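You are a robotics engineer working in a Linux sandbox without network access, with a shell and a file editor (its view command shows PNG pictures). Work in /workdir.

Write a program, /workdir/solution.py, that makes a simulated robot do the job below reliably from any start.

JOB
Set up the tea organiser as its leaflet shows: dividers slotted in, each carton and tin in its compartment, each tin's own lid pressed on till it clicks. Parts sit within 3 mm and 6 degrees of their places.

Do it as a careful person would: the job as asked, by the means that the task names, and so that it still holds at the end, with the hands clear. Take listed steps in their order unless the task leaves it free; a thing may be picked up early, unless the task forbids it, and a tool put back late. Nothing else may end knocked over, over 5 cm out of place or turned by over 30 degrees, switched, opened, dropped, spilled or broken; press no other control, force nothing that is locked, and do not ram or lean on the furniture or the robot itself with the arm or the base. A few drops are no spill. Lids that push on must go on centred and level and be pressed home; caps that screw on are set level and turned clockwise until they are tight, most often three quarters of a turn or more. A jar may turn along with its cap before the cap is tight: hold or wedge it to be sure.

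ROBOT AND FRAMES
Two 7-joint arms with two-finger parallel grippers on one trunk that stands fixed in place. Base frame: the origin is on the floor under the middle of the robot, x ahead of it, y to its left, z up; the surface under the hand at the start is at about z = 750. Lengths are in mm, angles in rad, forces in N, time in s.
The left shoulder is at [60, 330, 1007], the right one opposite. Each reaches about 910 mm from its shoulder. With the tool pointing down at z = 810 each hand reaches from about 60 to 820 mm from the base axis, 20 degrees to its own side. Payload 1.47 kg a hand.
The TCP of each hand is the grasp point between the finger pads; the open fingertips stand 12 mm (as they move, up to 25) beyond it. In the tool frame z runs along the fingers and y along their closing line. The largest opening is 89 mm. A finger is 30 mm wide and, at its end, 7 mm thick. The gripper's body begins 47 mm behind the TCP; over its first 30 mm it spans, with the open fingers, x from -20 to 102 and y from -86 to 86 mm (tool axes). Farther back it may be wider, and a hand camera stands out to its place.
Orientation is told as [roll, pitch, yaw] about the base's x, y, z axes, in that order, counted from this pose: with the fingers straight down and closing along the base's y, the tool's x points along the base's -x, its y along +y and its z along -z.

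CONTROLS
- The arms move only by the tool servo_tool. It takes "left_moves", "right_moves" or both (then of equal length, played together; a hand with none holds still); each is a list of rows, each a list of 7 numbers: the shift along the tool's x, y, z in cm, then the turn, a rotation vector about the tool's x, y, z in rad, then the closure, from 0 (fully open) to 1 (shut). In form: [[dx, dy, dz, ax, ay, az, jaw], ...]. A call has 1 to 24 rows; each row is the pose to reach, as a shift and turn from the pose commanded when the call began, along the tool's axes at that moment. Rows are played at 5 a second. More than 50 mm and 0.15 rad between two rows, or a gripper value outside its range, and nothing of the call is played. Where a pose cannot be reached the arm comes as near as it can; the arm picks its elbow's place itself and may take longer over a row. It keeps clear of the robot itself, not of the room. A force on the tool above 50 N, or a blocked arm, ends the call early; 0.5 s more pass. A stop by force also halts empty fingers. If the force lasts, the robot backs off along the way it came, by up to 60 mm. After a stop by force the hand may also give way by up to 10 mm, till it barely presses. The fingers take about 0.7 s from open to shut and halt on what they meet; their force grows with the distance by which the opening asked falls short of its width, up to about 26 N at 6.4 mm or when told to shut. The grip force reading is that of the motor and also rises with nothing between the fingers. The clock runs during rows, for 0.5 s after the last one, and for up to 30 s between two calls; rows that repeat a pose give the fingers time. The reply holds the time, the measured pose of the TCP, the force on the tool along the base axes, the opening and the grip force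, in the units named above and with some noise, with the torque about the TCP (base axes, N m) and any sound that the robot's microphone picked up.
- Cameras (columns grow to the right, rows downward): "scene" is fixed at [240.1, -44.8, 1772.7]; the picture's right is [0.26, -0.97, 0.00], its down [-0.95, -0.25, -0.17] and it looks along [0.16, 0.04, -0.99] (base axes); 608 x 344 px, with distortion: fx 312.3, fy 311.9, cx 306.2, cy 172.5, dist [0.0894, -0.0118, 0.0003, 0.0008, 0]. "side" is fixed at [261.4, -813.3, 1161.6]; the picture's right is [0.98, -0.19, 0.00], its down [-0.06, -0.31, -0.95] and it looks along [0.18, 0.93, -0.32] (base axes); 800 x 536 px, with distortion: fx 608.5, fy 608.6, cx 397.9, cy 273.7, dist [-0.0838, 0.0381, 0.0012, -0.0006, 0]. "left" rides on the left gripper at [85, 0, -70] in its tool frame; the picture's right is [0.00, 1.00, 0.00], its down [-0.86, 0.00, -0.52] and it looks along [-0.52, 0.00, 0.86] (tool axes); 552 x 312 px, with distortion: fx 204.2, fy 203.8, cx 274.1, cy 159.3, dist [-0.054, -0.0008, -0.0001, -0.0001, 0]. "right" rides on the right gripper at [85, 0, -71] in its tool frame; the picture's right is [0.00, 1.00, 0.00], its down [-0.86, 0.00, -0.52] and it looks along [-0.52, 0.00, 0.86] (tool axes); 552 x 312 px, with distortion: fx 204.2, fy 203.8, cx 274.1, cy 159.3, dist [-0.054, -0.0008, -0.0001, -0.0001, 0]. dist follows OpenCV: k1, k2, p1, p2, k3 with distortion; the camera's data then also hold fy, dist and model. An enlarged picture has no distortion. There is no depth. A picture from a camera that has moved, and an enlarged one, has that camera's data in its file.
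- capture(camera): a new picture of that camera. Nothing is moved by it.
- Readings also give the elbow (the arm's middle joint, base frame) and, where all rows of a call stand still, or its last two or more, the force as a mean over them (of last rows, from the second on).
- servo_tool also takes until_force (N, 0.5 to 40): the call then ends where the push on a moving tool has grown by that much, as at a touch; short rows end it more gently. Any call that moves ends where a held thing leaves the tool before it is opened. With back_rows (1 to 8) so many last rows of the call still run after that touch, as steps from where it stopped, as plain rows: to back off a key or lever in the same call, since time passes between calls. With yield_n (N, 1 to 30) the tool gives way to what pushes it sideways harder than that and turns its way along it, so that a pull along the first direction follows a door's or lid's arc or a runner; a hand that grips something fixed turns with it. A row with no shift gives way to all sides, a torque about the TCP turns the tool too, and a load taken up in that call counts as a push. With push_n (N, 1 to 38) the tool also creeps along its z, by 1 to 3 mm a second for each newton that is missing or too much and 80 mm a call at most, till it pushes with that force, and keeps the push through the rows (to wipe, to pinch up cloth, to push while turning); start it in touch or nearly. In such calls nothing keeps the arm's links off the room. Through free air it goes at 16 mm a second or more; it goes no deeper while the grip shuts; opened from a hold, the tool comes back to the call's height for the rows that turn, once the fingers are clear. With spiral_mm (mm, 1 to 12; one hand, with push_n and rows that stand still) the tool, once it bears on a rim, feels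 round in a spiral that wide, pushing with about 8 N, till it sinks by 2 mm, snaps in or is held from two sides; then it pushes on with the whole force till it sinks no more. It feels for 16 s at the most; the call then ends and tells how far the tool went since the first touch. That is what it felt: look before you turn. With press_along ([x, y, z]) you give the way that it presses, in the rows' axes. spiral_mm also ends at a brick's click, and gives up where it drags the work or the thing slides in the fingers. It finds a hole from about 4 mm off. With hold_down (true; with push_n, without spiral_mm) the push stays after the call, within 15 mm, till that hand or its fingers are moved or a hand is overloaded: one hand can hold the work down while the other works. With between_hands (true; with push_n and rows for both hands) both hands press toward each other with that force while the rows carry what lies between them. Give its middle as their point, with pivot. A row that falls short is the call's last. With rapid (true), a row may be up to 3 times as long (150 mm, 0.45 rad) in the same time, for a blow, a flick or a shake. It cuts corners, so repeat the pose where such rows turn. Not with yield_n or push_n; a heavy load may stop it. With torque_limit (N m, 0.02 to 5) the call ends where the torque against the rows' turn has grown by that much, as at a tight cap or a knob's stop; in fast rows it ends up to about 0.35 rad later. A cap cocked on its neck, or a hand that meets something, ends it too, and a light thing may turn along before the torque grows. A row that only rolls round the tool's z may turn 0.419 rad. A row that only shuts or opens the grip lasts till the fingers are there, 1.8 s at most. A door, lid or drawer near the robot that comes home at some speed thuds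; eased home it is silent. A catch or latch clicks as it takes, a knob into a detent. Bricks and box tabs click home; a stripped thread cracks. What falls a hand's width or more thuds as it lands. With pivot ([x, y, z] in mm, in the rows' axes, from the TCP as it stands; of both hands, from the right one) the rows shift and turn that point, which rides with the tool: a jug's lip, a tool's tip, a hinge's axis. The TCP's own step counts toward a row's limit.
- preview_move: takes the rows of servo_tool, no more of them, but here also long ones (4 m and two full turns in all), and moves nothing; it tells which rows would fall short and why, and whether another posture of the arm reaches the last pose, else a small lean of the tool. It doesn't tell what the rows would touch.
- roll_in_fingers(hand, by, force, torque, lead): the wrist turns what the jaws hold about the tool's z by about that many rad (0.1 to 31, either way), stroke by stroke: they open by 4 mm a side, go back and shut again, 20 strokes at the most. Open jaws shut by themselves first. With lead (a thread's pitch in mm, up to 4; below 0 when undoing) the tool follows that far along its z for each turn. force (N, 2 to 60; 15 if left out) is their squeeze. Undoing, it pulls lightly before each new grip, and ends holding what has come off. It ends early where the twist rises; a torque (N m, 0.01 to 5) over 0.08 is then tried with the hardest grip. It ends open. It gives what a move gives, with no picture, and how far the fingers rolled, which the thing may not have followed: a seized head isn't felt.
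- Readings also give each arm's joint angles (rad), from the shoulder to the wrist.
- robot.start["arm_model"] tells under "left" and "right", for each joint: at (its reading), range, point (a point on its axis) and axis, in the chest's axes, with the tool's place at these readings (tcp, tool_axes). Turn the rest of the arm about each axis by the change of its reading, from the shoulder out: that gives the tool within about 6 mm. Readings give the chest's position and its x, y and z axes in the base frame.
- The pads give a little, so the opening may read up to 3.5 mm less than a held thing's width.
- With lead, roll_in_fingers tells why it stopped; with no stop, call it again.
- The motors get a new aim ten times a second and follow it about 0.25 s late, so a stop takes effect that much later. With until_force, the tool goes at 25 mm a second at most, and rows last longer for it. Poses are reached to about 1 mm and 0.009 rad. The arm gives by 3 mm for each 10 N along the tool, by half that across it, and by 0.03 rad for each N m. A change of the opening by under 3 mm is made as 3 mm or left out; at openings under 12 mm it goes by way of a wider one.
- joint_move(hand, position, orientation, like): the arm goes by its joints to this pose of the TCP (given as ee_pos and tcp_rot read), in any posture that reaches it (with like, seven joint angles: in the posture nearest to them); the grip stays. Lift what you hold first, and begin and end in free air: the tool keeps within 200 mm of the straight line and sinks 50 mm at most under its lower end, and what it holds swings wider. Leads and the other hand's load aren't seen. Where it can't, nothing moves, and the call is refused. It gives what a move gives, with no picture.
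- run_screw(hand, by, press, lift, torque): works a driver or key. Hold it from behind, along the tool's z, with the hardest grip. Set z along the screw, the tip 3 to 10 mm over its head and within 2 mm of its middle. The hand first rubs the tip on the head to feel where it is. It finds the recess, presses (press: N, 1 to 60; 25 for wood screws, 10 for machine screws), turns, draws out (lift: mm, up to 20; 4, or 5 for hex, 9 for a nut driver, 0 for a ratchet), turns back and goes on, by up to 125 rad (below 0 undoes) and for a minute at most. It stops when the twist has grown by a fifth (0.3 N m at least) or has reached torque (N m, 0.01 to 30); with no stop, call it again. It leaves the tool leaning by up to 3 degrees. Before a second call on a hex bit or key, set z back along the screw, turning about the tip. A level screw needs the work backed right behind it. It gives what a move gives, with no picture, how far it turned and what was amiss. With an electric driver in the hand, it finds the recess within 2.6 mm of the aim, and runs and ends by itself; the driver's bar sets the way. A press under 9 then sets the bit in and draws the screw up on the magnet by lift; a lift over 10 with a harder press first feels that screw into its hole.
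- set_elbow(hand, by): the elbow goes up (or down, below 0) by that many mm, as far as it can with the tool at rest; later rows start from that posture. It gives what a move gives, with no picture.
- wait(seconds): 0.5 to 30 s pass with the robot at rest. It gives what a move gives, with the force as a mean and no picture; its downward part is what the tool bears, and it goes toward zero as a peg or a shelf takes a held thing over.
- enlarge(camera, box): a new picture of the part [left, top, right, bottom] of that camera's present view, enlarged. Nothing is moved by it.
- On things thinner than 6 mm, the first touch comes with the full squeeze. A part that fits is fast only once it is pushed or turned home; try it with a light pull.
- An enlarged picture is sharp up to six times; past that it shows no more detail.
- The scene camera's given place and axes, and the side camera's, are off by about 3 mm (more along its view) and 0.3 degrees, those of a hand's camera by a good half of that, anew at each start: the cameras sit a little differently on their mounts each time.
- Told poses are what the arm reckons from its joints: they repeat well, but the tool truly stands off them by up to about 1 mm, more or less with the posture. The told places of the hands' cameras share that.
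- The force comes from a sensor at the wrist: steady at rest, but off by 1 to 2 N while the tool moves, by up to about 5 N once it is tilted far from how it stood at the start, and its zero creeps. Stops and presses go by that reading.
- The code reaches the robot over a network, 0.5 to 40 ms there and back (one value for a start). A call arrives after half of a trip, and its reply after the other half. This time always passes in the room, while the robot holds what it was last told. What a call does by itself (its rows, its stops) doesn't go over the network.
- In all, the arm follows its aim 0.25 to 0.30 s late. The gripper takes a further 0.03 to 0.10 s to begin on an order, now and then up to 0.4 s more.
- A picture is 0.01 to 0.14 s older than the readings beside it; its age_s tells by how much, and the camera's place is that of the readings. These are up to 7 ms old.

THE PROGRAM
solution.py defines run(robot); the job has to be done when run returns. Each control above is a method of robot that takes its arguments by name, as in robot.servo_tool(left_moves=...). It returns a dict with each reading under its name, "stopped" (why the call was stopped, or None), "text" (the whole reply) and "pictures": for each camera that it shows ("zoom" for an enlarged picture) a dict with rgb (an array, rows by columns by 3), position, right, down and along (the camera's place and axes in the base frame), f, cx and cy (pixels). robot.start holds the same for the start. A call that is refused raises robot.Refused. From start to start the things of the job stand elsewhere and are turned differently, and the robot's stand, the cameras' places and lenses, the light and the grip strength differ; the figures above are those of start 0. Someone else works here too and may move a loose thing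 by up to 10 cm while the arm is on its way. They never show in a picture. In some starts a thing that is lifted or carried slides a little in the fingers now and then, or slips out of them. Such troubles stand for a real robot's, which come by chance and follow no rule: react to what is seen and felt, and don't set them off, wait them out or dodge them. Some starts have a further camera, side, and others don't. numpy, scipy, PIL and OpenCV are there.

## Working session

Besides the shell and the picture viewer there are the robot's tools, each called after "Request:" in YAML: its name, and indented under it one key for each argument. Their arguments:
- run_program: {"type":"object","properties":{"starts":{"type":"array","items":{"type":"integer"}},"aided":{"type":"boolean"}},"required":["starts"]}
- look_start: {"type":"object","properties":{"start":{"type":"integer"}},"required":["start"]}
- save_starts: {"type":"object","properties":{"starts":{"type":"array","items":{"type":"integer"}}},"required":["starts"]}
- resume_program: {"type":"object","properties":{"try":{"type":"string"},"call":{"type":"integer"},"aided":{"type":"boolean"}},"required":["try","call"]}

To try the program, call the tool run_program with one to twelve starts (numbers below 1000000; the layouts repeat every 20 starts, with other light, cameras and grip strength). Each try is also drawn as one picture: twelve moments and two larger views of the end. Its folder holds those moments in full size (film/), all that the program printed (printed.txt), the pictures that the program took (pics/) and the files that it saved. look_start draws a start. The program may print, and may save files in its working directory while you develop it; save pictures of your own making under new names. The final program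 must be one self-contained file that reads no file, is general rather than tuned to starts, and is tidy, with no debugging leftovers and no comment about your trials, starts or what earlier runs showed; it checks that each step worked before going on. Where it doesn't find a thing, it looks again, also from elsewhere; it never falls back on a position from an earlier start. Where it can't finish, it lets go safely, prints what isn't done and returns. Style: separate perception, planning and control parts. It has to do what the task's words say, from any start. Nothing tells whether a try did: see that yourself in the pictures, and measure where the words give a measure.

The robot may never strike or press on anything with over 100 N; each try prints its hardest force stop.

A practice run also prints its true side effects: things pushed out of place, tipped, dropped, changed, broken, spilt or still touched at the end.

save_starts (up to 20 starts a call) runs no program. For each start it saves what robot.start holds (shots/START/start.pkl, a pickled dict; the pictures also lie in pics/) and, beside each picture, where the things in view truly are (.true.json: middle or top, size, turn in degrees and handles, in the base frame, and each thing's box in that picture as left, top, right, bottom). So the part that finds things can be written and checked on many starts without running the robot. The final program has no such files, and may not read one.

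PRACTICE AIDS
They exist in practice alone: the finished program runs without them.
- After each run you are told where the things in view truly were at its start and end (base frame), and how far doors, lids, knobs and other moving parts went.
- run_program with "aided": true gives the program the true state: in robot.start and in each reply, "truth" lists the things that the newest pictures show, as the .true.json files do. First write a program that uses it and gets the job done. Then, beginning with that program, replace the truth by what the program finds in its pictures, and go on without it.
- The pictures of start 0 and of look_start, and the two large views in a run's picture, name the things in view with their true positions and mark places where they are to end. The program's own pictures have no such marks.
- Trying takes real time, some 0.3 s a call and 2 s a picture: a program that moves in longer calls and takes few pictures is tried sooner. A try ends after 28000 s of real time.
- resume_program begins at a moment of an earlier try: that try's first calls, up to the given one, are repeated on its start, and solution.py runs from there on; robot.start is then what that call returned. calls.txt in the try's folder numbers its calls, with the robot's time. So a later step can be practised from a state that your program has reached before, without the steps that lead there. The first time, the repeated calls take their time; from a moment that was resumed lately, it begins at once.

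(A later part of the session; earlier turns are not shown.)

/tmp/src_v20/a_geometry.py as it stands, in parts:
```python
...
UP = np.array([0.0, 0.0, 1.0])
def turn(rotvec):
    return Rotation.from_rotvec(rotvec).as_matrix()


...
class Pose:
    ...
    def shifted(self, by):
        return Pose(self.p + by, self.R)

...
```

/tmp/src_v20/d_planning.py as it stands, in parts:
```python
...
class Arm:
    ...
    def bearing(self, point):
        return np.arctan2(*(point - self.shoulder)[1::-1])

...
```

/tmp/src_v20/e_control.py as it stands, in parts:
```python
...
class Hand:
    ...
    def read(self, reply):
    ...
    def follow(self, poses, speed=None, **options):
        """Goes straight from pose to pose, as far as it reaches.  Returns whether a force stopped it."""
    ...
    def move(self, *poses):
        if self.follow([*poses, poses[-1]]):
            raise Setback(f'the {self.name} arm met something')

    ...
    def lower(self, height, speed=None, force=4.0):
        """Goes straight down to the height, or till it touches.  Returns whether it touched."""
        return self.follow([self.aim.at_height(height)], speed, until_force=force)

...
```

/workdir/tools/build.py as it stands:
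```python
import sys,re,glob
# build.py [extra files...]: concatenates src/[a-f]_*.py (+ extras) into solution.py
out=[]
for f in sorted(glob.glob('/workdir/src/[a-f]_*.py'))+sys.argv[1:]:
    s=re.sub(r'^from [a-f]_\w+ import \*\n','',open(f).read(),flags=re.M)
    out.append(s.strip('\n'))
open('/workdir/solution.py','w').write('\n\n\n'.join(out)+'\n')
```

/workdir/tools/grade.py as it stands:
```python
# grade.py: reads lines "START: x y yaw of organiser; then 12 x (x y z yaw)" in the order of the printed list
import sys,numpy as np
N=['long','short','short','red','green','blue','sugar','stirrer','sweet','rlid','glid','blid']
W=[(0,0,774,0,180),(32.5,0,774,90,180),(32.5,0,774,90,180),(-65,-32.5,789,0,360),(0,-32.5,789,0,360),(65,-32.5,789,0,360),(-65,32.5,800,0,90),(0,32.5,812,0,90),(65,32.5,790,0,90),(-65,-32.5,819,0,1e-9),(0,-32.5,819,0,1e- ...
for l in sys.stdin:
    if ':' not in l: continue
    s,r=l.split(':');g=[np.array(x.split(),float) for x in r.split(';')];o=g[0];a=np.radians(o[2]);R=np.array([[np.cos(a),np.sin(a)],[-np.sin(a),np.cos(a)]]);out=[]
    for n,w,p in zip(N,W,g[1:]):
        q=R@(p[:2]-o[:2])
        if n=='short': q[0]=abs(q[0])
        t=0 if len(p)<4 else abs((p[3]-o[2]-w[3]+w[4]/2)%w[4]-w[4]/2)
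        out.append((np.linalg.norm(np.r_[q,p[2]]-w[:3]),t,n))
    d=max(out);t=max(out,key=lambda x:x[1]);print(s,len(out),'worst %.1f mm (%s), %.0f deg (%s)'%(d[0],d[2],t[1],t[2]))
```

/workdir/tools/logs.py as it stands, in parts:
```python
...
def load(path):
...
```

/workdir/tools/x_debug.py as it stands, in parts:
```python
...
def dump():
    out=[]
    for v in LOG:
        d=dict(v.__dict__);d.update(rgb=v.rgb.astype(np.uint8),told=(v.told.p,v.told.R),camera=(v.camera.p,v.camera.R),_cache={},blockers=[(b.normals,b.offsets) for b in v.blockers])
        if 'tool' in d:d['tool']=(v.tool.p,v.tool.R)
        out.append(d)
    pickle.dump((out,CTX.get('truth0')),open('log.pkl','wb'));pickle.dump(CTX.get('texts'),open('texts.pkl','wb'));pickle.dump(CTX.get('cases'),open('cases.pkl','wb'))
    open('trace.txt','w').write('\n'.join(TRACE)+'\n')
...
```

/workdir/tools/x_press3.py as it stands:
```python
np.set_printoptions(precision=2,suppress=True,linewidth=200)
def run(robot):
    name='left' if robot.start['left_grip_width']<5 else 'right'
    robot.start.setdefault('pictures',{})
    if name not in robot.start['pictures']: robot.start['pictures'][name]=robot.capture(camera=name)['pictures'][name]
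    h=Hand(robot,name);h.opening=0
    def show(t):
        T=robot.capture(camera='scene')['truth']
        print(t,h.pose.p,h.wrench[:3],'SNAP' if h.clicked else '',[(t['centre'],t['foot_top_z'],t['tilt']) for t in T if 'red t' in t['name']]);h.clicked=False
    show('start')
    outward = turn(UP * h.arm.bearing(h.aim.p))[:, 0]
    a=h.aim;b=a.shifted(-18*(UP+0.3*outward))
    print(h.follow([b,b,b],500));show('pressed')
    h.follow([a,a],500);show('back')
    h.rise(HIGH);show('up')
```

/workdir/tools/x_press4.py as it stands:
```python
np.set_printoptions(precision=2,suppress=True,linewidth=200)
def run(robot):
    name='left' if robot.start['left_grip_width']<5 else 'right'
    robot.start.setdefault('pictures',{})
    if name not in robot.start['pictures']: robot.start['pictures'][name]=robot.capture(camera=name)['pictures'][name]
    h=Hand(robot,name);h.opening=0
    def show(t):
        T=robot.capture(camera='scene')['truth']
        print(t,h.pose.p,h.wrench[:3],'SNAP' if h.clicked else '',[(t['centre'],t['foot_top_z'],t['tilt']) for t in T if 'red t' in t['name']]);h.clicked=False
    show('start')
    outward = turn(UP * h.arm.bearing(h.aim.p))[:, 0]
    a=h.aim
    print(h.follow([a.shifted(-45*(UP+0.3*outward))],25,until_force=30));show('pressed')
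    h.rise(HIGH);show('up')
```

Request:
resume_program:
  try: "086_start146"
  call: 477
  aided: true

```text
start 146: the program ran to its end; ended at 723 s after 6 calls; force stops 0; side effects: none; picture: runs/095_start146/film.png
truly, at the start (base frame, mm): tea organiser middle [518.0, -39.0, 771.0], turned -90.0 degrees; long divider middle [368.0, -3.0, 772.0], turned -76.0 degrees; short divider middle [301.0, -20.0, 772.0], turned -76.0 degrees; short divider middle [335.0, -12.0, 772.0], turned -76.0 degrees; red tea tin middle [406.0, -203.0, 783.0], turned -61.0 degrees; green tea tin middle [302.0, -221.0, 783.0], turned -90.0 degrees; blue tea tin middle [524.0, -234.0, 783.0], turned -178.0 degrees; sugar carton middle [451.0, 147.0, 794.0], turned -56.0 degrees; stirrer carton middle [650.0, -81.0, 806.0], turned 123.0 degrees; sweetener carton middle [362.0, 151.0, 784.0], turned 171.0 degrees; red tin lid middle [654.0, 41.0, 755.0], turned 97.0 degrees; green tin lid middle [607.0, -230.0, 755.0], turned 83.0 degrees; blue tin lid middle [559.0, 122.0, 755.0], turned -155.0 degrees; large paper cup middle [343.0, 290.0, 796.0], turned -43.0 degrees; medium paper cup middle [503.0, 265.0, 789.0], turned -70.0 degrees; small paper cup middle [610.0, 240.0, 780.0], turned 98.0 degrees
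truly, at the end (base frame, mm): tea organiser middle [521.0, -38.0, 771.0], turned -91.0 degrees; long divider middle [521.0, -38.0, 774.0], turned -91.0 degrees; short divider middle [521.0, -70.0, 774.0], turned 179.0 degrees; short divider middle [522.0, -5.0, 774.0], turned -1.0 degrees; red tea tin middle [490.0, 27.0, 789.0], turned -90.0 degrees; green tea tin middle [490.0, -38.0, 789.0], turned -90.0 degrees; blue tea tin middle [488.0, -102.0, 789.0], turned -91.0 degrees; sugar carton middle [555.0, 26.0, 800.0], turned -91.0 degrees; stirrer carton middle [553.0, -39.0, 812.0], turned 89.0 degrees; sweetener carton middle [553.0, -104.0, 790.0], turned 179.0 degrees; red tin lid middle [490.0, 27.0, 819.0], turned 89.0 degrees; green tin lid middle [490.0, -38.0, 819.0], turned 105.0 degrees; blue tin lid middle [559.0, 122.0, 755.0], turned -155.0 degrees; divider stand middle [335.0, -12.0, 757.0], turned -76.0 degrees; small paper cup middle [610.0, 240.0, 780.0], turned 98.0 degrees; medium paper cup middle [503.0, 265.0, 789.0], turned -70.0 degrees
start [490.   26.8 852.3] [ 0.   0.1 -0.3]  [([490.0, 27.0, 789.0], [756.0, 822.0], 0), ([490.0, 27.0, 821.0], [815.0, 826.0], 0)]
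True
pressed [489.4  27.4 848.6] [-1.   0.6  2.7] SNAP [([490.0, 27.0, 789.0], [756.0, 822.0], 0), ([490.0, 27.0, 819.0], [814.0, 825.0], 0)]
up [489.1  27.1 948.4] [-0.1  0.1 -0.1]  [([490.0, 27.0, 789.0], [756.0, 822.0], 0), ([490.0, 27.0, 819.0], [814.0, 825.0], 0)]
```

```bash
cd /workdir && grep -l -E "OFF .* lid" runs/*/printed.txt | xargs grep -E "OFF .* lid" | head -30; ls runs | grep -E "^0(4|5|6|7)" | tr '\n' ' ' | fold -w 200
```

```text
runs/028_start30/printed.txt:OFF blue tin lid [-70.  163.5 -64. ] 5.977923484423318e-15
runs/029_start30/printed.txt:OFF red tin lid [-25.  166.5 -64. ] 2.061477023291994e-17
runs/029_start30/printed.txt:OFF green tin lid [219.  197.5 -64. ] 2.167416386917155e-15
runs/029_start30/printed.txt:OFF blue tin lid [-73.  159.5 -64. ] 6.023175372597432e-15
runs/030_start25/printed.txt:OFF red tin lid [182.4 192.4 -64. ] 4.47844636300833e-16
runs/030_start25/printed.txt:OFF green tin lid [237.6 170.6 -64. ] 1.860001660578968e-15
runs/030_start25/printed.txt:OFF blue tin lid [-43.9 180.  -64. ] 2.5840318713647877e-15
runs/032_start35/printed.txt:OFF red tin lid [182.3 175.  -64. ] 7.429633029810848e-17
runs/032_start35/printed.txt:OFF green tin lid [198.9 198.8 -64. ] 1.0671122239834649e-16
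runs/032_start35/printed.txt:OFF blue tin lid [-137.1  188.9  -64. ] 3.081802641280039e-15
runs/033_start42/printed.txt:OFF red tin lid [-379.3  196.1  -64. ] 3.715329075717631e-15
runs/033_start42/printed.txt:OFF green tin lid [-128.9  349.7  -64. ] 6.158931037119773e-15
runs/033_start42/printed.txt:OFF blue tin lid [-515.6   74.4  -64. ] 4.057764273380929e-17
runs/033_start43/printed.txt:OFF red tin lid [335.6 122.8 -64. ] 6.928213136079707e-15
runs/033_start43/printed.txt:OFF blue tin lid [-157.4  182.1  -64. ] 9.824333979222986e-15
runs/034_start12/printed.txt:OFF red tin lid [-0.5  2.6  0. ] 9.36246660660124e-15
runs/039_start58/printed.txt:OFF red tin lid [-156.6  -35.3  -42. ] 89
runs/039_start58/printed.txt:OFF green tin lid [4.2 4.6 0. ] 8.644601207484655e-16
runs/039_start58/printed.txt:OFF blue tin lid [-69.3 174.5 -64. ] 2.3125205423201053e-15
runs/039_start61/printed.txt:OFF red tin lid [193.5 -99.9 -64. ] 180
runs/039_start61/printed.txt:OFF blue tin lid [-147.1  175.1  -64. ] 2.6292837595389014e-15
runs/040_start62/printed.txt:OFF blue tin lid [-1. -2.  0.] 4.0227438020558185e-15
runs/046_start81/printed.txt:OFF blue tin lid [ 0.6 -0.4  2. ] 2.9819503740512025e-15
runs/046_start82/printed.txt:OFF red tin lid [-0.1  1.5  2. ] 2.8102913122353564e-15
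runs/046_start86/printed.txt:OFF red tin lid [-15.  168.5 -64. ] 7.19972446512439e-15
runs/046_start86/printed.txt:OFF green tin lid [191.  121.5 -64. ] 6.566198030686797e-15
runs/046_start86/printed.txt:OFF blue tin lid [-226.    73.5  -64. ] 4.2037513547522735e-15
runs/078_start137/printed.txt:OFF red tin lid [129.3 164.4 -64. ] 3.3439654794441124e-15
runs/078_start137/printed.txt:OFF green tin lid [165.2 157.6 -64. ] 1.0276852860964124e-14
runs/078_start137/printed.txt:OFF blue tin lid [-95.8 161.1 -64. ] 1.1514089428942128e-16
040_start58 040_start61 040_start62 041_start63 041_start64 041_start65 041_start66 041_start67 041_start68 042_start69 042_start70 042_start71 042_start72 042_start73 042_start74 043_start70 044_star
t70 045_start75 045_start76 045_start77 045_start78 045_start79 045_start80 046_start81 046_start82 046_start83 046_start84 046_start85 046_start86 047_start81 048_start81 049_start81 050_start81 051_
start86 052_start87 052_start88 052_start89 052_start90 052_start91 052_start92 053_start88 054_start88 055_start88 056_start88 057_start89 058_start100 058_start101 058_start102 058_start103 058_star
t104 059_start105 059_start106 059_start107 059_start108 059_start109 059_start110 060_start110 061_start111 061_start112 061_start113 061_start114 061_start115 061_start116 062_start117 062_start118 
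062_start119 062_start120 062_start121 062_start122 063_start120 063_start121 063_start93 063_start94 064_start123 064_start124 064_start125 064_start126 064_start127 064_start128 065_start129 065_sta
rt130 065_start131 065_start132 065_start133 065_start134 066_start131 067_start131 068_start131 069_start131 070_start131 071_start131 072_start131 073_start131 074_start131 075_start131 076_start131
 076_start81 076_start82 077_start135 077_start136 077_start137 077_start138 077_start139 077_start140 078_start137 079_start136 
```

```bash
cd /workdir && for r in 047_start81 048_start81 049_start81 050_start81; do echo == $r; cat runs/$r/printed.txt | cut -c1-230 | head -24; sed -n '/^def variant/,$p' runs/$r/solution.py | head -20; done; grep -n -A14 "def press_lid" runs/046_start81/solution.py; grep -n -A12 "def push" runs/046_start81/solution.py
```

```text
== 047_start81
start [506.9 -69.9 850.2] [-0.4  1.   2.9] SNAP [('red t', 819.0, [814.0, 825.0]), ('green', 819.0, [814.0, 825.0]), ('blue ', 821.0, [815.0, 826.0])]
push 26 [506.6 -69.9 850.1] [-0.5  1.2  3.7]  [('red t', 819.0, [814.0, 825.0]), ('green', 819.0, [814.0, 825.0]), ('blue ', 821.0, [815.0, 826.0])]
push 26 [506.8 -70.6 850.2] [-0.5  1.   3.4]  [('red t', 819.0, [814.0, 825.0]), ('green', 819.0, [814.0, 825.0]), ('blue ', 821.0, [815.0, 826.0])]
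push 33 [506.6 -71.2 850.1] [-1.   1.4  5.3]  [('red t', 819.0, [814.0, 825.0]), ('green', 819.0, [814.0, 825.0]), ('blue ', 821.0, [815.0, 826.0])]
push 40 [506.9 -72.  849.3] [-3.9  3.7 41.4]  [('red t', 819.0, [814.0, 825.0]), ('green', 819.0, [814.0, 825.0]), ('blue ', 820.0, [815.0, 826.0])]
up [500.4 -65.3 947.7] [-0.1  0.   0.3]  [('red t', 819.0, [814.0, 825.0]), ('green', 819.0, [814.0, 825.0]), ('blue ', 821.0, [815.0, 826.0])]
== 048_start81
start [506.9 -69.9 850.2] 0.0 [-0.4  1.   2.9] SNAP [('blue tea tin', 789.0, [756.0, 822.0]), ('blue tin lid', 821.0, [815.0, 826.0])]
grip [506.  -70.  841.8] 54.3 [-0.2 -0.2  0.4]  [('blue tea tin', 789.0, [756.0, 822.0]), ('blue tin lid', 821.0, [815.0, 826.0])]
lifted [505.9 -69.5 853.3] 54.3 [0.1 0.1 0.1]  [('blue tea tin', 801.0, [767.0, 834.0]), ('blue tin lid', 832.0, [827.0, 837.0])]
[ 0.5  -1.   -3.03 -0.01  0.01  0.01]
end [507.3 -70.3 949.2] 62.4 [0.2 0.  0.3]  [('blue tea tin', 789.0, [756.0, 822.0]), ('blue tin lid', 821.0, [815.0, 826.0])]
== 049_start81
start [507.5 -70.  852.6] [ 0.1 -0.3  0.4]  [([507.0, -70.0, 821.0], [815.0, 826.0])]
0 [507.4 -69.9 851.1] [0.  0.  0.7]  [([507.0, -70.0, 821.0], [815.0, 826.0])]
1 [506.9 -69.4 850.1] [ 0.5 -1.   2.2]  [([507.0, -70.0, 821.0], [815.0, 826.0])]
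2 [506.8 -69.3 850. ] [ 0.5 -0.7  3.8]  [([507.0, -70.0, 820.0], [815.0, 826.0])]
3 [506.8 -69.3 849.9] [ 0.1 -0.4  5.1]  [([507.0, -70.0, 820.0], [815.0, 826.0])]
4 [507.  -69.5 849.8] [-0.7  0.3  7.9]  [([507.0, -70.0, 820.0], [815.0, 826.0])]
5 [506.9 -69.4 849.7] [-0.2 -0.1  9. ]  [([507.0, -70.0, 820.0], [815.0, 826.0])]
6 [506.8 -69.3 849.6] [ 0.  -0.8 11.4]  [([507.0, -70.0, 820.0], [815.0, 826.0])]
7 [506.8 -69.4 849.6] [ 0.  -0.1 12.6]  [([507.0, -70.0, 820.0], [815.0, 826.0])]
8 [506.6 -69.6 849.4] [-0.2 -0.2 15.4]  [([507.0, -70.0, 820.0], [815.0, 825.0])]
up [503.8 -67.3 949. ] [0.1 0.1 0.2] SNAP [([504.0, -68.0, 821.0], [815.0, 826.0])]
== 050_start81
start [509.1  61.4 852.1] [0.1 0.3 0.4]  [([509.0, 60.0, 821.0], [815.0, 826.0])]
0 [508.7  60.6 850.4] [0.3 0.  0.1]  [([509.0, 60.0, 821.0], [815.0, 826.0])]
1 [508.8  60.8 850.1] [0.5 0.2 1.6]  [([509.0, 60.0, 821.0], [815.0, 826.0])]
2 [508.5  60.5 850. ] [0.6 0.5 3.4]  [([509.0, 60.0, 820.0], [815.0, 826.0])]
3 [508.5  60.6 849.9] [-0.1  0.1  6.1]  [([509.0, 60.0, 820.0], [815.0, 826.0])]
4 [508.4  60.6 849.8] [0.7 0.6 7.2]  [([509.0, 60.0, 820.0], [815.0, 826.0])]
5 [508.5  60.6 849.8] [0.1 0.2 8.4]  [([509.0, 60.0, 820.0], [815.0, 826.0])]
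6 [508.7  60.8 849.7] [-0.6 -0.7 11.4]  [([509.0, 60.0, 820.0], [815.0, 826.0])]
7 [508.8  60.9 849.6] [-0.5 -0.4 12.3]  [([509.0, 60.0, 820.0], [815.0, 826.0])]
8 [508.8  60.8 849.5] [-0.1  0.  14.6]  [([510.0, 60.0, 820.0], [815.0, 825.0])]
9 [508.8  61.1 849.5] [ 0.  -0.8 16. ]  [([510.0, 61.0, 820.0], [815.0, 826.0])]
10 [508.9  61.1 849.2] [-0.4 -0.2 18.5]  [([510.0, 61.0, 820.0], [815.0, 825.0])]
11 [508.7  61.4 848.4] [ 0.  -0.7 18.8] SNAP [([510.0, 61.0, 819.0], [814.0, 824.0])]
up [504.6  57.6 949.5] [0.1 0.  0.4]  [([507.0, 58.0, 819.0], [814.0, 825.0])]
2108:    def press_lid(self, hand, lid):
2109-        """Presses on the lid, harder each time, till it has clicked."""
2110-        self.point_at(hand, lid, 12)
2111-        for force in (26, 33, 40):
2112-            hand.push(force)
2113-            if self.heard_click():
2114-                self.scene.close(lid)
2115-                return
2116-
2117-    def press_divider(self, hand, divider, height):
2118-        """Presses down a divider that was let go so high over its seat, and feels whether it is home."""
2119-        top = self.point_at(hand, divider, height + 12)
2120-        hand.push(15)
2121-        if hand.pose.p[2] > top + 2:
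2122-            divider.holder = None
1763:    def push(self, force):
1764-        """Presses down with the force and lets up again.  Under load the arm springs away from its
1765-        shoulder, which would drag the work along, so it aims toward the shoulder by as much."""
1766-        outward = turn(UP * self.arm.bearing(self.aim.p))[:, 0]
1767-        self.follow([self.aim.shifted(-30 * (UP + 0.3 * outward))], 12, until_force=force)
1768-
1769-    # ---- Gripping -----------------------------------------------------------------------
1770-
1771-    def set_opening(self, opening):
1772-        self.opening = float(np.clip(opening, 0, FULL_OPENING))
1773-        self.follow([self.aim] * 2)
1774-
1775-    def grasp(self, part, pose, plan):
```

```bash
cd /workdir && python3 - <<'E'
s=open('tools/x_press3.py').read()
i=s.index("    show('start')")
s=s[:i]+"""    import json
    f='/tmp/press_queue.json';q=json.load(open(f));speed,up,side=q.pop(0);json.dump(q,open(f,'w'))
    outward = turn(UP * h.arm.bearing(h.aim.p))[:, 0]
    if up or side: h.move(h.aim.shifted(8*UP+np.array([side,0,0])));h.lower(h.aim.p[2]-8+up,10,3.0)
    a=h.aim
    if speed<30: h.follow([a.shifted(-45*(UP+0.3*outward))],speed,until_force=30)
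    else:
        b=a.shifted(-22*(UP+0.3*outward));h.follow([b,b,b],500);show('pressed');h.follow([a,a],500)
    show(f'{speed} {up} {side}')
"""
open('tools/x_press4.py','w').write(s)
import json
json.dump([(12,1,0),(12,0.4,1),(25,1,0),(25,0.4,1),(99,1,0),(99,0.4,1)],open('/tmp/press_queue.json','w'))
E
python3 tools/build.py tools/x_press4.py
```

```text
(no output)
```

Request:
resume_program:
  try: "086_start146"
  call: 477
  aided: true

```text
start 146: the program ran to its end; ended at 725 s after 5 calls; force stops 0; side effects: tea lid red is still touched; picture: runs/096_start146/film.png
truly, at the start (base frame, mm): tea organiser middle [518.0, -39.0, 771.0], turned -90.0 degrees; long divider middle [368.0, -3.0, 772.0], turned -76.0 degrees; short divider middle [301.0, -20.0, 772.0], turned -76.0 degrees; short divider middle [335.0, -12.0, 772.0], turned -76.0 degrees; red tea tin middle [406.0, -203.0, 783.0], turned -61.0 degrees; green tea tin middle [302.0, -221.0, 783.0], turned -90.0 degrees; blue tea tin middle [524.0, -234.0, 783.0], turned -178.0 degrees; sugar carton middle [451.0, 147.0, 794.0], turned -56.0 degrees; stirrer carton middle [650.0, -81.0, 806.0], turned 123.0 degrees; sweetener carton middle [362.0, 151.0, 784.0], turned 171.0 degrees; red tin lid middle [654.0, 41.0, 755.0], turned 97.0 degrees; green tin lid middle [607.0, -230.0, 755.0], turned 83.0 degrees; blue tin lid middle [559.0, 122.0, 755.0], turned -155.0 degrees; large paper cup middle [343.0, 290.0, 796.0], turned -43.0 degrees; medium paper cup middle [503.0, 265.0, 789.0], turned -70.0 degrees; small paper cup middle [610.0, 240.0, 780.0], turned 98.0 degrees
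truly, at the end (base frame, mm): tea organiser middle [521.0, -38.0, 771.0], turned -91.0 degrees; long divider middle [521.0, -38.0, 774.0], turned -91.0 degrees; short divider middle [521.0, -70.0, 774.0], turned 179.0 degrees; short divider middle [522.0, -5.0, 774.0], turned -1.0 degrees; red tea tin middle [490.0, 27.0, 789.0], turned -90.0 degrees; green tea tin middle [490.0, -38.0, 789.0], turned -90.0 degrees; blue tea tin middle [488.0, -102.0, 789.0], turned -91.0 degrees; sugar carton middle [555.0, 26.0, 800.0], turned -91.0 degrees; stirrer carton middle [553.0, -39.0, 812.0], turned 89.0 degrees; sweetener carton middle [553.0, -104.0, 790.0], turned 179.0 degrees; red tin lid middle [490.0, 27.0, 819.0], turned 89.0 degrees; green tin lid middle [490.0, -38.0, 819.0], turned 105.0 degrees; blue tin lid middle [559.0, 122.0, 755.0], turned -155.0 degrees; divider stand middle [335.0, -12.0, 757.0], turned -76.0 degrees; medium paper cup middle [503.0, 265.0, 789.0], turned -70.0 degrees; small paper cup middle [610.0, 240.0, 780.0], turned 98.0 degrees
12 1 0 [489.3  27.3 848.8] [-0.7  1.   2.2] SNAP [([490.0, 27.0, 789.0], [756.0, 822.0], 0), ([490.0, 27.0, 819.0], [814.0, 825.0], 0)]
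```

Request:
resume_program:
  try: "086_start146"
  call: 477
  aided: true

```text
start 146: the program ran to its end; ended at 725 s after 5 calls; force stops 0; side effects: tea lid red is still touched; picture: runs/097_start146/film.png
truly, at the start (base frame, mm): tea organiser middle [518.0, -39.0, 771.0], turned -90.0 degrees; long divider middle [368.0, -3.0, 772.0], turned -76.0 degrees; short divider middle [301.0, -20.0, 772.0], turned -76.0 degrees; short divider middle [335.0, -12.0, 772.0], turned -76.0 degrees; red tea tin middle [406.0, -203.0, 783.0], turned -61.0 degrees; green tea tin middle [302.0, -221.0, 783.0], turned -90.0 degrees; blue tea tin middle [524.0, -234.0, 783.0], turned -178.0 degrees; sugar carton middle [451.0, 147.0, 794.0], turned -56.0 degrees; stirrer carton middle [650.0, -81.0, 806.0], turned 123.0 degrees; sweetener carton middle [362.0, 151.0, 784.0], turned 171.0 degrees; red tin lid middle [654.0, 41.0, 755.0], turned 97.0 degrees; green tin lid middle [607.0, -230.0, 755.0], turned 83.0 degrees; blue tin lid middle [559.0, 122.0, 755.0], turned -155.0 degrees; large paper cup middle [343.0, 290.0, 796.0], turned -43.0 degrees; medium paper cup middle [503.0, 265.0, 789.0], turned -70.0 degrees; small paper cup middle [610.0, 240.0, 780.0], turned 98.0 degrees
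truly, at the end (base frame, mm): tea organiser middle [521.0, -38.0, 771.0], turned -91.0 degrees; long divider middle [521.0, -38.0, 774.0], turned -91.0 degrees; short divider middle [521.0, -70.0, 774.0], turned 179.0 degrees; short divider middle [522.0, -5.0, 774.0], turned -1.0 degrees; red tea tin middle [490.0, 27.0, 789.0], turned -90.0 degrees; green tea tin middle [490.0, -38.0, 789.0], turned -90.0 degrees; blue tea tin middle [488.0, -102.0, 789.0], turned -91.0 degrees; sugar carton middle [555.0, 26.0, 800.0], turned -91.0 degrees; stirrer carton middle [553.0, -39.0, 812.0], turned 89.0 degrees; sweetener carton middle [553.0, -104.0, 790.0], turned 179.0 degrees; red tin lid middle [490.0, 27.0, 819.0], turned 89.0 degrees; green tin lid middle [490.0, -38.0, 819.0], turned 105.0 degrees; blue tin lid middle [559.0, 122.0, 755.0], turned -155.0 degrees; divider stand middle [335.0, -12.0, 757.0], turned -76.0 degrees; medium paper cup middle [503.0, 265.0, 789.0], turned -70.0 degrees; small paper cup middle [610.0, 240.0, 780.0], turned 98.0 degrees
12 0.4 1 [490.7  27.1 848.8] [-1.2  0.7  2.8] SNAP [([490.0, 27.0, 789.0], [756.0, 822.0], 0), ([490.0, 27.0, 819.0], [814.0, 825.0], 0)]
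```

Request:
resume_program:
  try: "086_start146"
  call: 477
  aided: true

```text
start 146: the program ran to its end; ended at 724 s after 5 calls; force stops 0; side effects: tea lid red is still touched; picture: runs/098_start146/film.png
truly, at the start (base frame, mm): tea organiser middle [518.0, -39.0, 771.0], turned -90.0 degrees; long divider middle [368.0, -3.0, 772.0], turned -76.0 degrees; short divider middle [301.0, -20.0, 772.0], turned -76.0 degrees; short divider middle [335.0, -12.0, 772.0], turned -76.0 degrees; red tea tin middle [406.0, -203.0, 783.0], turned -61.0 degrees; green tea tin middle [302.0, -221.0, 783.0], turned -90.0 degrees; blue tea tin middle [524.0, -234.0, 783.0], turned -178.0 degrees; sugar carton middle [451.0, 147.0, 794.0], turned -56.0 degrees; stirrer carton middle [650.0, -81.0, 806.0], turned 123.0 degrees; sweetener carton middle [362.0, 151.0, 784.0], turned 171.0 degrees; red tin lid middle [654.0, 41.0, 755.0], turned 97.0 degrees; green tin lid middle [607.0, -230.0, 755.0], turned 83.0 degrees; blue tin lid middle [559.0, 122.0, 755.0], turned -155.0 degrees; large paper cup middle [343.0, 290.0, 796.0], turned -43.0 degrees; medium paper cup middle [503.0, 265.0, 789.0], turned -70.0 degrees; small paper cup middle [610.0, 240.0, 780.0], turned 98.0 degrees
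truly, at the end (base frame, mm): tea organiser middle [521.0, -38.0, 771.0], turned -91.0 degrees; long divider middle [521.0, -38.0, 774.0], turned -91.0 degrees; short divider middle [521.0, -70.0, 774.0], turned 179.0 degrees; short divider middle [522.0, -5.0, 774.0], turned -1.0 degrees; red tea tin middle [490.0, 27.0, 789.0], turned -90.0 degrees; green tea tin middle [490.0, -38.0, 789.0], turned -90.0 degrees; blue tea tin middle [488.0, -102.0, 789.0], turned -91.0 degrees; sugar carton middle [555.0, 26.0, 800.0], turned -91.0 degrees; stirrer carton middle [553.0, -39.0, 812.0], turned 89.0 degrees; sweetener carton middle [553.0, -104.0, 790.0], turned 179.0 degrees; red tin lid middle [490.0, 27.0, 819.0], turned 89.0 degrees; green tin lid middle [490.0, -38.0, 819.0], turned 105.0 degrees; blue tin lid middle [559.0, 122.0, 755.0], turned -155.0 degrees; divider stand middle [335.0, -12.0, 757.0], turned -76.0 degrees; medium paper cup middle [503.0, 265.0, 789.0], turned -70.0 degrees; small paper cup middle [610.0, 240.0, 780.0], turned 98.0 degrees
25 1 0 [488.9  27.4 848.8] [-1.1  1.   2.8] SNAP [([490.0, 27.0, 789.0], [756.0, 822.0], 0), ([490.0, 27.0, 819.0], [814.0, 825.0], 0)]
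```

Request:
resume_program:
  try: "086_start146"
  call: 477
  aided: true

```text
start 146: the program ran to its end; ended at 724 s after 5 calls; force stops 0; side effects: tea lid red is still touched; picture: runs/099_start146/film.png
truly, at the start (base frame, mm): tea organiser middle [518.0, -39.0, 771.0], turned -90.0 degrees; long divider middle [368.0, -3.0, 772.0], turned -76.0 degrees; short divider middle [301.0, -20.0, 772.0], turned -76.0 degrees; short divider middle [335.0, -12.0, 772.0], turned -76.0 degrees; red tea tin middle [406.0, -203.0, 783.0], turned -61.0 degrees; green tea tin middle [302.0, -221.0, 783.0], turned -90.0 degrees; blue tea tin middle [524.0, -234.0, 783.0], turned -178.0 degrees; sugar carton middle [451.0, 147.0, 794.0], turned -56.0 degrees; stirrer carton middle [650.0, -81.0, 806.0], turned 123.0 degrees; sweetener carton middle [362.0, 151.0, 784.0], turned 171.0 degrees; red tin lid middle [654.0, 41.0, 755.0], turned 97.0 degrees; green tin lid middle [607.0, -230.0, 755.0], turned 83.0 degrees; blue tin lid middle [559.0, 122.0, 755.0], turned -155.0 degrees; large paper cup middle [343.0, 290.0, 796.0], turned -43.0 degrees; medium paper cup middle [503.0, 265.0, 789.0], turned -70.0 degrees; small paper cup middle [610.0, 240.0, 780.0], turned 98.0 degrees
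truly, at the end (base frame, mm): tea organiser middle [521.0, -38.0, 771.0], turned -91.0 degrees; long divider middle [521.0, -38.0, 774.0], turned -91.0 degrees; short divider middle [521.0, -70.0, 774.0], turned 179.0 degrees; short divider middle [522.0, -5.0, 774.0], turned -1.0 degrees; red tea tin middle [490.0, 27.0, 789.0], turned -90.0 degrees; green tea tin middle [490.0, -38.0, 789.0], turned -90.0 degrees; blue tea tin middle [488.0, -102.0, 789.0], turned -91.0 degrees; sugar carton middle [555.0, 26.0, 800.0], turned -91.0 degrees; stirrer carton middle [553.0, -39.0, 812.0], turned 89.0 degrees; sweetener carton middle [553.0, -104.0, 790.0], turned 179.0 degrees; red tin lid middle [490.0, 27.0, 819.0], turned 89.0 degrees; green tin lid middle [490.0, -38.0, 819.0], turned 105.0 degrees; blue tin lid middle [559.0, 122.0, 755.0], turned -155.0 degrees; divider stand middle [335.0, -12.0, 757.0], turned -76.0 degrees; medium paper cup middle [503.0, 265.0, 789.0], turned -70.0 degrees; small paper cup middle [610.0, 240.0, 780.0], turned 98.0 degrees
25 0.4 1 [490.4  27.6 848.8] [-1.1  0.8  3. ] SNAP [([490.0, 27.0, 789.0], [756.0, 822.0], 0), ([490.0, 27.0, 819.0], [814.0, 825.0], 0)]
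```

Request:
resume_program:
  try: "086_start146"
  call: 477
  aided: true

```text
start 146: the program ran to its end; ended at 724 s after 7 calls; force stops 0; side effects: none; picture: runs/100_start146/film.png
truly, at the start (base frame, mm): tea organiser middle [518.0, -39.0, 771.0], turned -90.0 degrees; long divider middle [368.0, -3.0, 772.0], turned -76.0 degrees; short divider middle [301.0, -20.0, 772.0], turned -76.0 degrees; short divider middle [335.0, -12.0, 772.0], turned -76.0 degrees; red tea tin middle [406.0, -203.0, 783.0], turned -61.0 degrees; green tea tin middle [302.0, -221.0, 783.0], turned -90.0 degrees; blue tea tin middle [524.0, -234.0, 783.0], turned -178.0 degrees; sugar carton middle [451.0, 147.0, 794.0], turned -56.0 degrees; stirrer carton middle [650.0, -81.0, 806.0], turned 123.0 degrees; sweetener carton middle [362.0, 151.0, 784.0], turned 171.0 degrees; red tin lid middle [654.0, 41.0, 755.0], turned 97.0 degrees; green tin lid middle [607.0, -230.0, 755.0], turned 83.0 degrees; blue tin lid middle [559.0, 122.0, 755.0], turned -155.0 degrees; large paper cup middle [343.0, 290.0, 796.0], turned -43.0 degrees; medium paper cup middle [503.0, 265.0, 789.0], turned -70.0 degrees; small paper cup middle [610.0, 240.0, 780.0], turned 98.0 degrees
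truly, at the end (base frame, mm): tea organiser middle [521.0, -38.0, 771.0], turned -91.0 degrees; long divider middle [521.0, -38.0, 774.0], turned -91.0 degrees; short divider middle [521.0, -70.0, 774.0], turned 179.0 degrees; short divider middle [522.0, -5.0, 774.0], turned -1.0 degrees; red tea tin middle [489.0, 28.0, 789.0], turned -90.0 degrees; green tea tin middle [490.0, -38.0, 789.0], turned -90.0 degrees; blue tea tin middle [488.0, -102.0, 789.0], turned -91.0 degrees; sugar carton middle [555.0, 26.0, 800.0], turned -91.0 degrees; stirrer carton middle [553.0, -39.0, 812.0], turned 89.0 degrees; sweetener carton middle [553.0, -104.0, 790.0], turned 179.0 degrees; red tin lid middle [489.0, 28.0, 819.0], turned 89.0 degrees; green tin lid middle [490.0, -38.0, 819.0], turned 105.0 degrees; blue tin lid middle [559.0, 122.0, 755.0], turned -155.0 degrees; divider stand middle [335.0, -12.0, 757.0], turned -76.0 degrees; medium paper cup middle [503.0, 265.0, 789.0], turned -70.0 degrees; small paper cup middle [610.0, 240.0, 780.0], turned 98.0 degrees
pressed [489.3  27.3 848.1] [-1.1  1.  23.7] SNAP [([490.0, 27.0, 789.0], [756.0, 822.0], 0), ([490.0, 27.0, 819.0], [814.0, 825.0], 0)]
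99 1 0 [489.7  27.  853.3] [-0.2  0.1 -0.2]  [([489.0, 28.0, 789.0], [756.0, 822.0], 0), ([489.0, 28.0, 819.0], [814.0, 825.0], 0)]
```

```bash
cd /workdir && python3 tools/build.py && cmp solution.py /tmp/solution_final_v20.py && python3 tools/grade.py <<'E'
141: 542 -5 -91; 542 -5 774 -91; 542 -37 774 179; 543 28 774 179; 511 61 789 -90; 509 -4 789 -91; 508 -71 789 -91; 575 59 800 89; 574 -6 812 0; 573 -71 790 179; 511 61 819; 509 -4 819; 508 -71 819
142: 527 32 -96; 527 32 774 -96; 524 -1 774 -7; 531 64 774 -6; 503 100 789 -96; 495 35 789 -96; 487 -30 789 -96; 566 92 800 174; 559 27 812 84; 552 -37 790 174; 503 100 819; 495 35 819; 487 -30 819
143: 451 6 -89; 451 6 774 -89; 452 -27 774 -179; 451 38 774 1; 419 71 789 -90; 419 5 789 -89; 420 -61 789 -89; 483 70 800 -89; 484 6 812 -89; 483 -59 790 1; 419 71 819; 419 5 819; 420 -61 819
144: 503 -50 -90; 503 -49 774 -90; 503 -82 774 180; 504 -17 774 180; 471 15 789 -90; 470 -50 789 -89; 469 -114 789 -90; 536 15 800 -90; 536 -50 812 90; 535 -115 790 -180; 471 15 819; 470 -50 819; 469 -114 819
145: 438 9 -83; 438 9 774 -83; 443 -23 774 -173; 434 41 774 -173; 398 70 789 -83; 406 5 789 -83; 415 -60 789 -83; 463 77 800 -83; 471 12 812 7; 478 -52 790 7; 398 70 819; 406 5 819; 415 -60 819
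146: 521 -38 -91; 521 -38 774 -91; 521 -70 774 179; 522 -5 774 -1; 490 27 789 -90; 490 -38 789 -90; 488 -103 789 -91; 555 26 800 -91; 553 -39 812 89; 553 -104 790 179; 490 27 821; 490 -38 819; 488 -103 819
E
```

```text
141 12 worst 1.6 mm (blue), 1 deg (red)
142 12 worst 1.6 mm (stirrer), 1 deg (short)
143 12 worst 1.7 mm (red), 1 deg (red)
144 12 worst 1.8 mm (blue), 1 deg (green)
145 12 worst 1.4 mm (blue), 0 deg (long)
146 12 worst 2.1 mm (rlid), 1 deg (red)
```

Request:
run_program:
  starts: [147,148,149,150,151,152]

```text
start 147: the program ran to its end; ended at 776 s after 505 calls; force stops 0; side effects: none; picture: runs/101_start147/film.png
truly, at the start (base frame, mm): tea organiser middle [536.0, -36.0, 771.0], turned -98.0 degrees; long divider middle [414.0, 21.0, 772.0], turned -93.0 degrees; short divider middle [344.0, 25.0, 772.0], turned -93.0 degrees; short divider middle [379.0, 23.0, 772.0], turned -93.0 degrees; red tea tin middle [459.0, -199.0, 783.0], turned -9.0 degrees; green tea tin middle [373.0, -177.0, 783.0], turned -72.0 degrees; blue tea tin middle [697.0, -250.0, 783.0], turned 23.0 degrees; sugar carton middle [695.0, 130.0, 794.0], turned 142.0 degrees; stirrer carton middle [613.0, 123.0, 806.0], turned -92.0 degrees; sweetener carton middle [377.0, 231.0, 784.0], turned 61.0 degrees; red tin lid middle [511.0, 139.0, 755.0], turned -141.0 degrees; green tin lid middle [706.0, -83.0, 755.0], turned -82.0 degrees; blue tin lid middle [679.0, -5.0, 755.0], turned -89.0 degrees; large paper cup middle [393.0, 340.0, 796.0], turned -43.0 degrees; divider stand middle [379.0, 23.0, 757.0], turned -93.0 degrees; pizza square middle [645.0, -356.0, 769.0], turned -86.0 degrees
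truly, at the end (base frame, mm): tea organiser middle [536.0, -36.0, 771.0], turned -98.0 degrees; long divider middle [536.0, -36.0, 774.0], turned -98.0 degrees; short divider middle [531.0, -69.0, 774.0], turned -8.0 degrees; short divider middle [540.0, -4.0, 774.0], turned -8.0 degrees; red tea tin middle [514.0, 33.0, 789.0], turned -99.0 degrees; green tea tin middle [504.0, -31.0, 789.0], turned -98.0 degrees; blue tea tin middle [494.0, -95.0, 789.0], turned -98.0 degrees; sugar carton middle [578.0, 23.0, 800.0], turned 172.0 degrees; stirrer carton middle [569.0, -41.0, 812.0], turned -98.0 degrees; sweetener carton middle [558.0, -105.0, 790.0], turned 82.0 degrees; red tin lid middle [514.0, 33.0, 819.0], turned -164.0 degrees; green tin lid middle [504.0, -31.0, 819.0], turned 21.0 degrees; blue tin lid middle [494.0, -95.0, 819.0], turned 135.0 degrees; small paper cup middle [388.0, 460.0, 780.0], turned -43.0 degrees; large paper cup middle [393.0, 340.0, 796.0], turned -43.0 degrees; large paper cup middle [393.0, 595.0, 783.0], turned 47.0 degrees

start 148: the program ran to its end; ended at 751 s after 478 calls; force stops 0; side effects: none; picture: runs/101_start148/film.png
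truly, at the start (base frame, mm): tea organiser middle [448.0, 51.0, 771.0], turned -89.0 degrees; long divider middle [329.0, 63.0, 772.0], turned -87.0 degrees; short divider middle [259.0, 60.0, 772.0], turned -87.0 degrees; short divider middle [294.0, 61.0, 772.0], turned -87.0 degrees; red tea tin middle [666.0, -169.0, 783.0], turned -76.0 degrees; green tea tin middle [325.0, -89.0, 783.0], turned -174.0 degrees; blue tea tin middle [455.0, -115.0, 783.0], turned -17.0 degrees; sugar carton middle [439.0, 215.0, 794.0], turned -91.0 degrees; stirrer carton middle [330.0, 232.0, 806.0], turned -144.0 degrees; sweetener carton middle [241.0, 268.0, 784.0], turned -3.0 degrees; red tin lid middle [576.0, 215.0, 755.0], turned -13.0 degrees; green tin lid middle [573.0, -122.0, 755.0], turned 61.0 degrees; blue tin lid middle [594.0, 10.0, 755.0], turned 171.0 degrees; pizza square middle [545.0, -306.0, 769.0], turned -86.0 degrees; large paper cup middle [293.0, 390.0, 796.0], turned -43.0 degrees; medium paper cup middle [453.0, 365.0, 789.0], turned -70.0 degrees
truly, at the end (base frame, mm): tea organiser middle [449.0, 51.0, 771.0], turned -89.0 degrees; long divider middle [449.0, 51.0, 774.0], turned -90.0 degrees; short divider middle [449.0, 18.0, 774.0], turned 1.0 degrees; short divider middle [449.0, 83.0, 774.0], turned 1.0 degrees; red tea tin middle [417.0, 115.0, 789.0], turned -89.0 degrees; green tea tin middle [417.0, 51.0, 789.0], turned -90.0 degrees; blue tea tin middle [417.0, -14.0, 789.0], turned -90.0 degrees; sugar carton middle [481.0, 115.0, 800.0], turned -89.0 degrees; stirrer carton middle [482.0, 50.0, 812.0], turned -179.0 degrees; sweetener carton middle [482.0, -14.0, 790.0], turned 0.0 degrees; red tin lid middle [417.0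, 115.0, 819.0], turned -36.0 degrees; green tin lid middle [417.0, 51.0, 819.0], turned 84.0 degrees; blue tin lid middle [417.0, -14.0, 819.0], turned 141.0 degrees; large paper cup middle [293.0, 390.0, 796.0], turned -43.0 degrees; medium paper cup middle [413.0, 460.0, 789.0], turned -43.0 degrees; small paper cup middle [288.0, 510.0, 780.0], turned -43.0 degrees
truly, parts that move: pizza box right front ear turns from 90 (shut) to 0 (open) degrees: -0 at the start, -0 to -0 on the way, -0 at the end

start 149: the program ran to its end; ended at 1181 s after 466 calls; force stops 0; side effects: none; picture: runs/101_start149/film.png
truly, at the start (base frame, mm): tea organiser middle [453.0, -50.0, 771.0], turned -90.0 degrees; long divider middle [326.0, -33.0, 772.0], turned -81.0 degrees; short divider middle [257.0, -44.0, 772.0], turned -81.0 degrees; short divider middle [292.0, -39.0, 772.0], turned -81.0 degrees; red tea tin middle [374.0, -227.0, 783.0], turned -176.0 degrees; green tea tin middle [283.0, -243.0, 783.0], turned 164.0 degrees; blue tea tin middle [466.0, -216.0, 783.0], turned -145.0 degrees; sugar carton middle [464.0, 158.0, 794.0], turned 28.0 degrees; stirrer carton middle [305.0, 120.0, 806.0], turned -156.0 degrees; sweetener carton middle [613.0, 136.0, 784.0], turned 135.0 degrees; red tin lid middle [580.0, -86.0, 755.0], turned -60.0 degrees; green tin lid middle [573.0, -302.0, 755.0], turned -84.0 degrees; blue tin lid middle [599.0, -186.0, 755.0], turned 16.0 degrees; large paper cup middle [293.0, 290.0, 796.0], turned -43.0 degrees; medium paper cup middle [453.0, 265.0, 789.0], turned -70.0 degrees; divider stand middle [292.0, -39.0, 757.0], turned -81.0 degrees
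truly, at the end (base frame, mm): tea organiser middle [453.0, -50.0, 771.0], turned -90.0 degrees; long divider middle [453.0, -50.0, 774.0], turned -90.0 degrees; short divider middle [257.0, -44.0, 772.0], turned -81.0 degrees; short divider middle [292.0, -39.0, 772.0], turned -81.0 degrees; red tea tin middle [374.0, -227.0, 783.0], turned -176.0 degrees; green tea tin middle [283.0, -243.0, 783.0], turned 164.0 degrees; blue tea tin middle [466.0, -216.0, 783.0], turned -145.0 degrees; sugar carton middle [464.0, 158.0, 794.0], turned 28.0 degrees; stirrer carton middle [305.0, 120.0, 806.0], turned -156.0 degrees; sweetener carton middle [613.0, 136.0, 784.0], turned 135.0 degrees; red tin lid middle [580.0, -86.0, 755.0], turned -60.0 degrees; green tin lid middle [573.0, -302.0, 755.0], turned -84.0 degrees; blue tin lid middle [599.0, -186.0, 755.0], turned 16.0 degrees; small paper cup middle [288.0, 410.0, 780.0], turned -43.0 degrees; medium paper cup middle [413.0, 360.0, 789.0], turned -43.0 degrees; large paper cup middle [293.0, 545.0, 783.0], turned 47.0 degrees
Stopped (long divider: the fingers did not get to it). Not done: long divider, left short divider, right short divider, sweetener carton, sugar carton, stirrer carton, green tin, red tin, blue tin, green lid, red lid, blue lid.

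start 150: the program ran to its end; ended at 734 s after 484 calls; force stops 0; side effects: none; picture: runs/101_start150/film.png
truly, at the start (base frame, mm): tea organiser middle [503.0, 50.0, 771.0], turned -90.0 degrees; long divider middle [381.0, 78.0, 772.0], turned -99.0 degrees; short divider middle [312.0, 89.0, 772.0], turned -99.0 degrees; short divider middle [347.0, 84.0, 772.0], turned -99.0 degrees; red tea tin middle [406.0, -118.0, 783.0], turned 38.0 degrees; green tea tin middle [541.0, -114.0, 783.0], turned -104.0 degrees; blue tea tin middle [531.0, -202.0, 783.0], turned 140.0 degrees; sugar carton middle [645.0, 257.0, 794.0], turned 103.0 degrees; stirrer carton middle [545.0, 235.0, 806.0], turned -66.0 degrees; sweetener carton middle [329.0, 227.0, 784.0], turned -179.0 degrees; red tin lid middle [637.0, 140.0, 755.0], turned -92.0 degrees; green tin lid middle [668.0, -169.0, 755.0], turned -110.0 degrees; blue tin lid middle [630.0, 58.0, 755.0], turned 71.0 degrees; medium paper cup middle [503.0, 365.0, 789.0], turned -70.0 degrees; large paper cup middle [343.0, 390.0, 796.0], turned -43.0 degrees; small paper cup middle [610.0, 340.0, 780.0], turned 98.0 degrees
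truly, at the end (base frame, mm): tea organiser middle [503.0, 49.0, 771.0], turned -90.0 degrees; long divider middle [503.0, 49.0, 774.0], turned -90.0 degrees; short divider middle [503.0, 16.0, 774.0], turned 180.0 degrees; short divider middle [503.0, 81.0, 774.0], turned 180.0 degrees; red tea tin middle [470.0, 115.0, 789.0], turned -90.0 degrees; green tea tin middle [470.0, 50.0, 789.0], turned -90.0 degrees; blue tea tin middle [470.0, -16.0, 789.0], turned -90.0 degrees; sugar carton middle [536.0, 113.0, 800.0], turned 90.0 degrees; stirrer carton middle [536.0, 49.0, 812.0], turned -90.0 degrees; sweetener carton middle [536.0, -16.0, 790.0], turned -180.0 degrees; red tin lid middle [470.0, 115.0, 819.0], turned -92.0 degrees; green tin lid middle [470.0, 50.0, 819.0], turned -81.0 degrees; blue tin lid middle [470.0, -16.0, 819.0], turned 72.0 degrees; large paper cup middle [343.0, 390.0, 796.0], turned -43.0 degrees; small paper cup middle [338.0, 510.0, 780.0], turned -43.0 degrees; medium paper cup middle [463.0, 460.0, 789.0], turned -43.0 degrees
truly, parts that move: pizza box right front ear turns from 90 (shut) to 0 (open) degrees: -0 at the start, -0 to -0 on the way, -0 at the end

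start 151: the program ran to its end; ended at 732 s after 462 calls; force stops 0; side effects: none; picture: runs/101_start151/film.png
truly, at the start (base frame, mm): tea organiser middle [565.0, 52.0, 771.0], turned -89.0 degrees; long divider middle [438.0, 60.0, 772.0], turned -92.0 degrees; short divider middle [368.0, 63.0, 772.0], turned -92.0 degrees; short divider middle [403.0, 61.0, 772.0], turned -92.0 degrees; red tea tin middle [461.0, -110.0, 783.0], turned -94.0 degrees; green tea tin middle [371.0, -134.0, 783.0], turned -111.0 degrees; blue tea tin middle [558.0, -128.0, 783.0], turned -139.0 degrees; sugar carton middle [471.0, 214.0, 794.0], turned -31.0 degrees; stirrer carton middle [578.0, 225.0, 806.0], turned -144.0 degrees; sweetener carton middle [374.0, 254.0, 784.0], turned 9.0 degrees; red tin lid middle [718.0, -1.0, 755.0], turned -59.0 degrees; green tin lid middle [682.0, -128.0, 755.0], turned -74.0 degrees; blue tin lid middle [709.0, 242.0, 755.0], turned 28.0 degrees; large paper cup middle [393.0, 390.0, 796.0], turned -43.0 degrees; divider stand middle [403.0, 61.0, 757.0], turned -92.0 degrees; medium paper cup middle [513.0, 460.0, 789.0], turned -43.0 degrees
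truly, at the end (base frame, mm): tea organiser middle [565.0, 51.0, 771.0], turned -89.0 degrees; long divider middle [566.0, 51.0, 774.0], turned -89.0 degrees; short divider middle [566.0, 19.0, 774.0], turned 1.0 degrees; short divider middle [565.0, 84.0, 774.0], turned 1.0 degrees; red tea tin middle [532.0, 115.0, 789.0], turned -91.0 degrees; green tea tin middle [534.0, 50.0, 789.0], turned -88.0 degrees; blue tea tin middle [534.0, -15.0, 789.0], turned -90.0 degrees; sugar carton middle [598.0, 117.0, 800.0], turned 1.0 degrees; stirrer carton middle [598.0, 51.0, 812.0], turned -179.0 degrees; sweetener carton middle [599.0, -14.0, 790.0], turned 1.0 degrees; red tin lid middle [532.0, 115.0, 819.0], turned 40.0 degrees; green tin lid middle [534.0, 50.0, 819.0], turned -44.0 degrees; blue tin lid middle [534.0, -15.0, 819.0], turned 18.0 degrees; large paper cup middle [393.0, 390.0, 796.0], turned -43.0 degrees; small paper cup middle [388.0, 510.0, 780.0], turned -43.0 degrees; medium paper cup middle [513.0, 460.0, 789.0], turned -43.0 degrees
truly, parts that move: pizza box right front ear turns from 90 (shut) to 0 (open) degrees: -0 at the start, -0 to -0 on the way, -0 at the end

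start 152: the program ran to its end; ended at 759 s after 484 calls; force stops 0; side effects: none; picture: runs/101_start152/film.png
truly, at the start (base frame, mm): tea organiser middle [439.0, -66.0, 771.0], turned 91.0 degrees; long divider middle [317.0, -30.0, 772.0], turned -97.0 degrees; short divider middle [247.0, -22.0, 772.0], turned -97.0 degrees; short divider middle [282.0, -26.0, 772.0], turned -97.0 degrees; red tea tin middle [317.0, -297.0, 783.0], turned 66.0 degrees; green tea tin middle [314.0, -187.0, 783.0], turned -52.0 degrees; blue tea tin middle [430.0, -251.0, 783.0], turned -102.0 degrees; sugar carton middle [584.0, 101.0, 794.0], turned -119.0 degrees; stirrer carton middle [497.0, 141.0, 806.0], turned -74.0 degrees; sweetener carton middle [373.0, 151.0, 784.0], turned -135.0 degrees; red tin lid middle [585.0, -131.0, 755.0], turned -95.0 degrees; green tin lid middle [558.0, -223.0, 755.0], turned 63.0 degrees; blue tin lid middle [600.0, 15.0, 755.0], turned -11.0 degrees; divider stand middle [282.0, -26.0, 757.0], turned -97.0 degrees; pizza square middle [545.0, -406.0, 769.0], turned -86.0 degrees; large paper cup middle [293.0, 290.0, 796.0], turned -43.0 degrees
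truly, at the end (base frame, mm): tea organiser middle [439.0, -65.0, 771.0], turned 91.0 degrees; long divider middle [439.0, -65.0, 774.0], turned -89.0 degrees; short divider middle [439.0, -33.0, 774.0], turned -179.0 degrees; short divider middle [439.0, -98.0, 774.0], turned -179.0 degrees; red tea tin middle [472.0, -130.0, 789.0], turned 90.0 degrees; green tea tin middle [472.0, -66.0, 789.0], turned 94.0 degrees; blue tea tin middle [470.0, 1.0, 789.0], turned 91.0 degrees; sugar carton middle [407.0, -131.0, 800.0], turned -179.0 degrees; stirrer carton middle [406.0, -67.0, 812.0], turned -89.0 degrees; sweetener carton middle [405.0, -1.0, 790.0], turned -179.0 degrees; red tin lid middle [472.0, -130.0, 819.0], turned -87.0 degrees; green tin lid middle [472.0, -66.0, 819.0], turned 85.0 degrees; blue tin lid middle [470.0, 1.0, 819.0], turned -17.0 degrees; small paper cup middle [288.0, 410.0, 780.0], turned -43.0 degrees; medium paper cup middle [413.0, 360.0, 789.0], turned -43.0 degrees; large paper cup middle [293.0, 545.0, 783.0], turned 47.0 degrees
```

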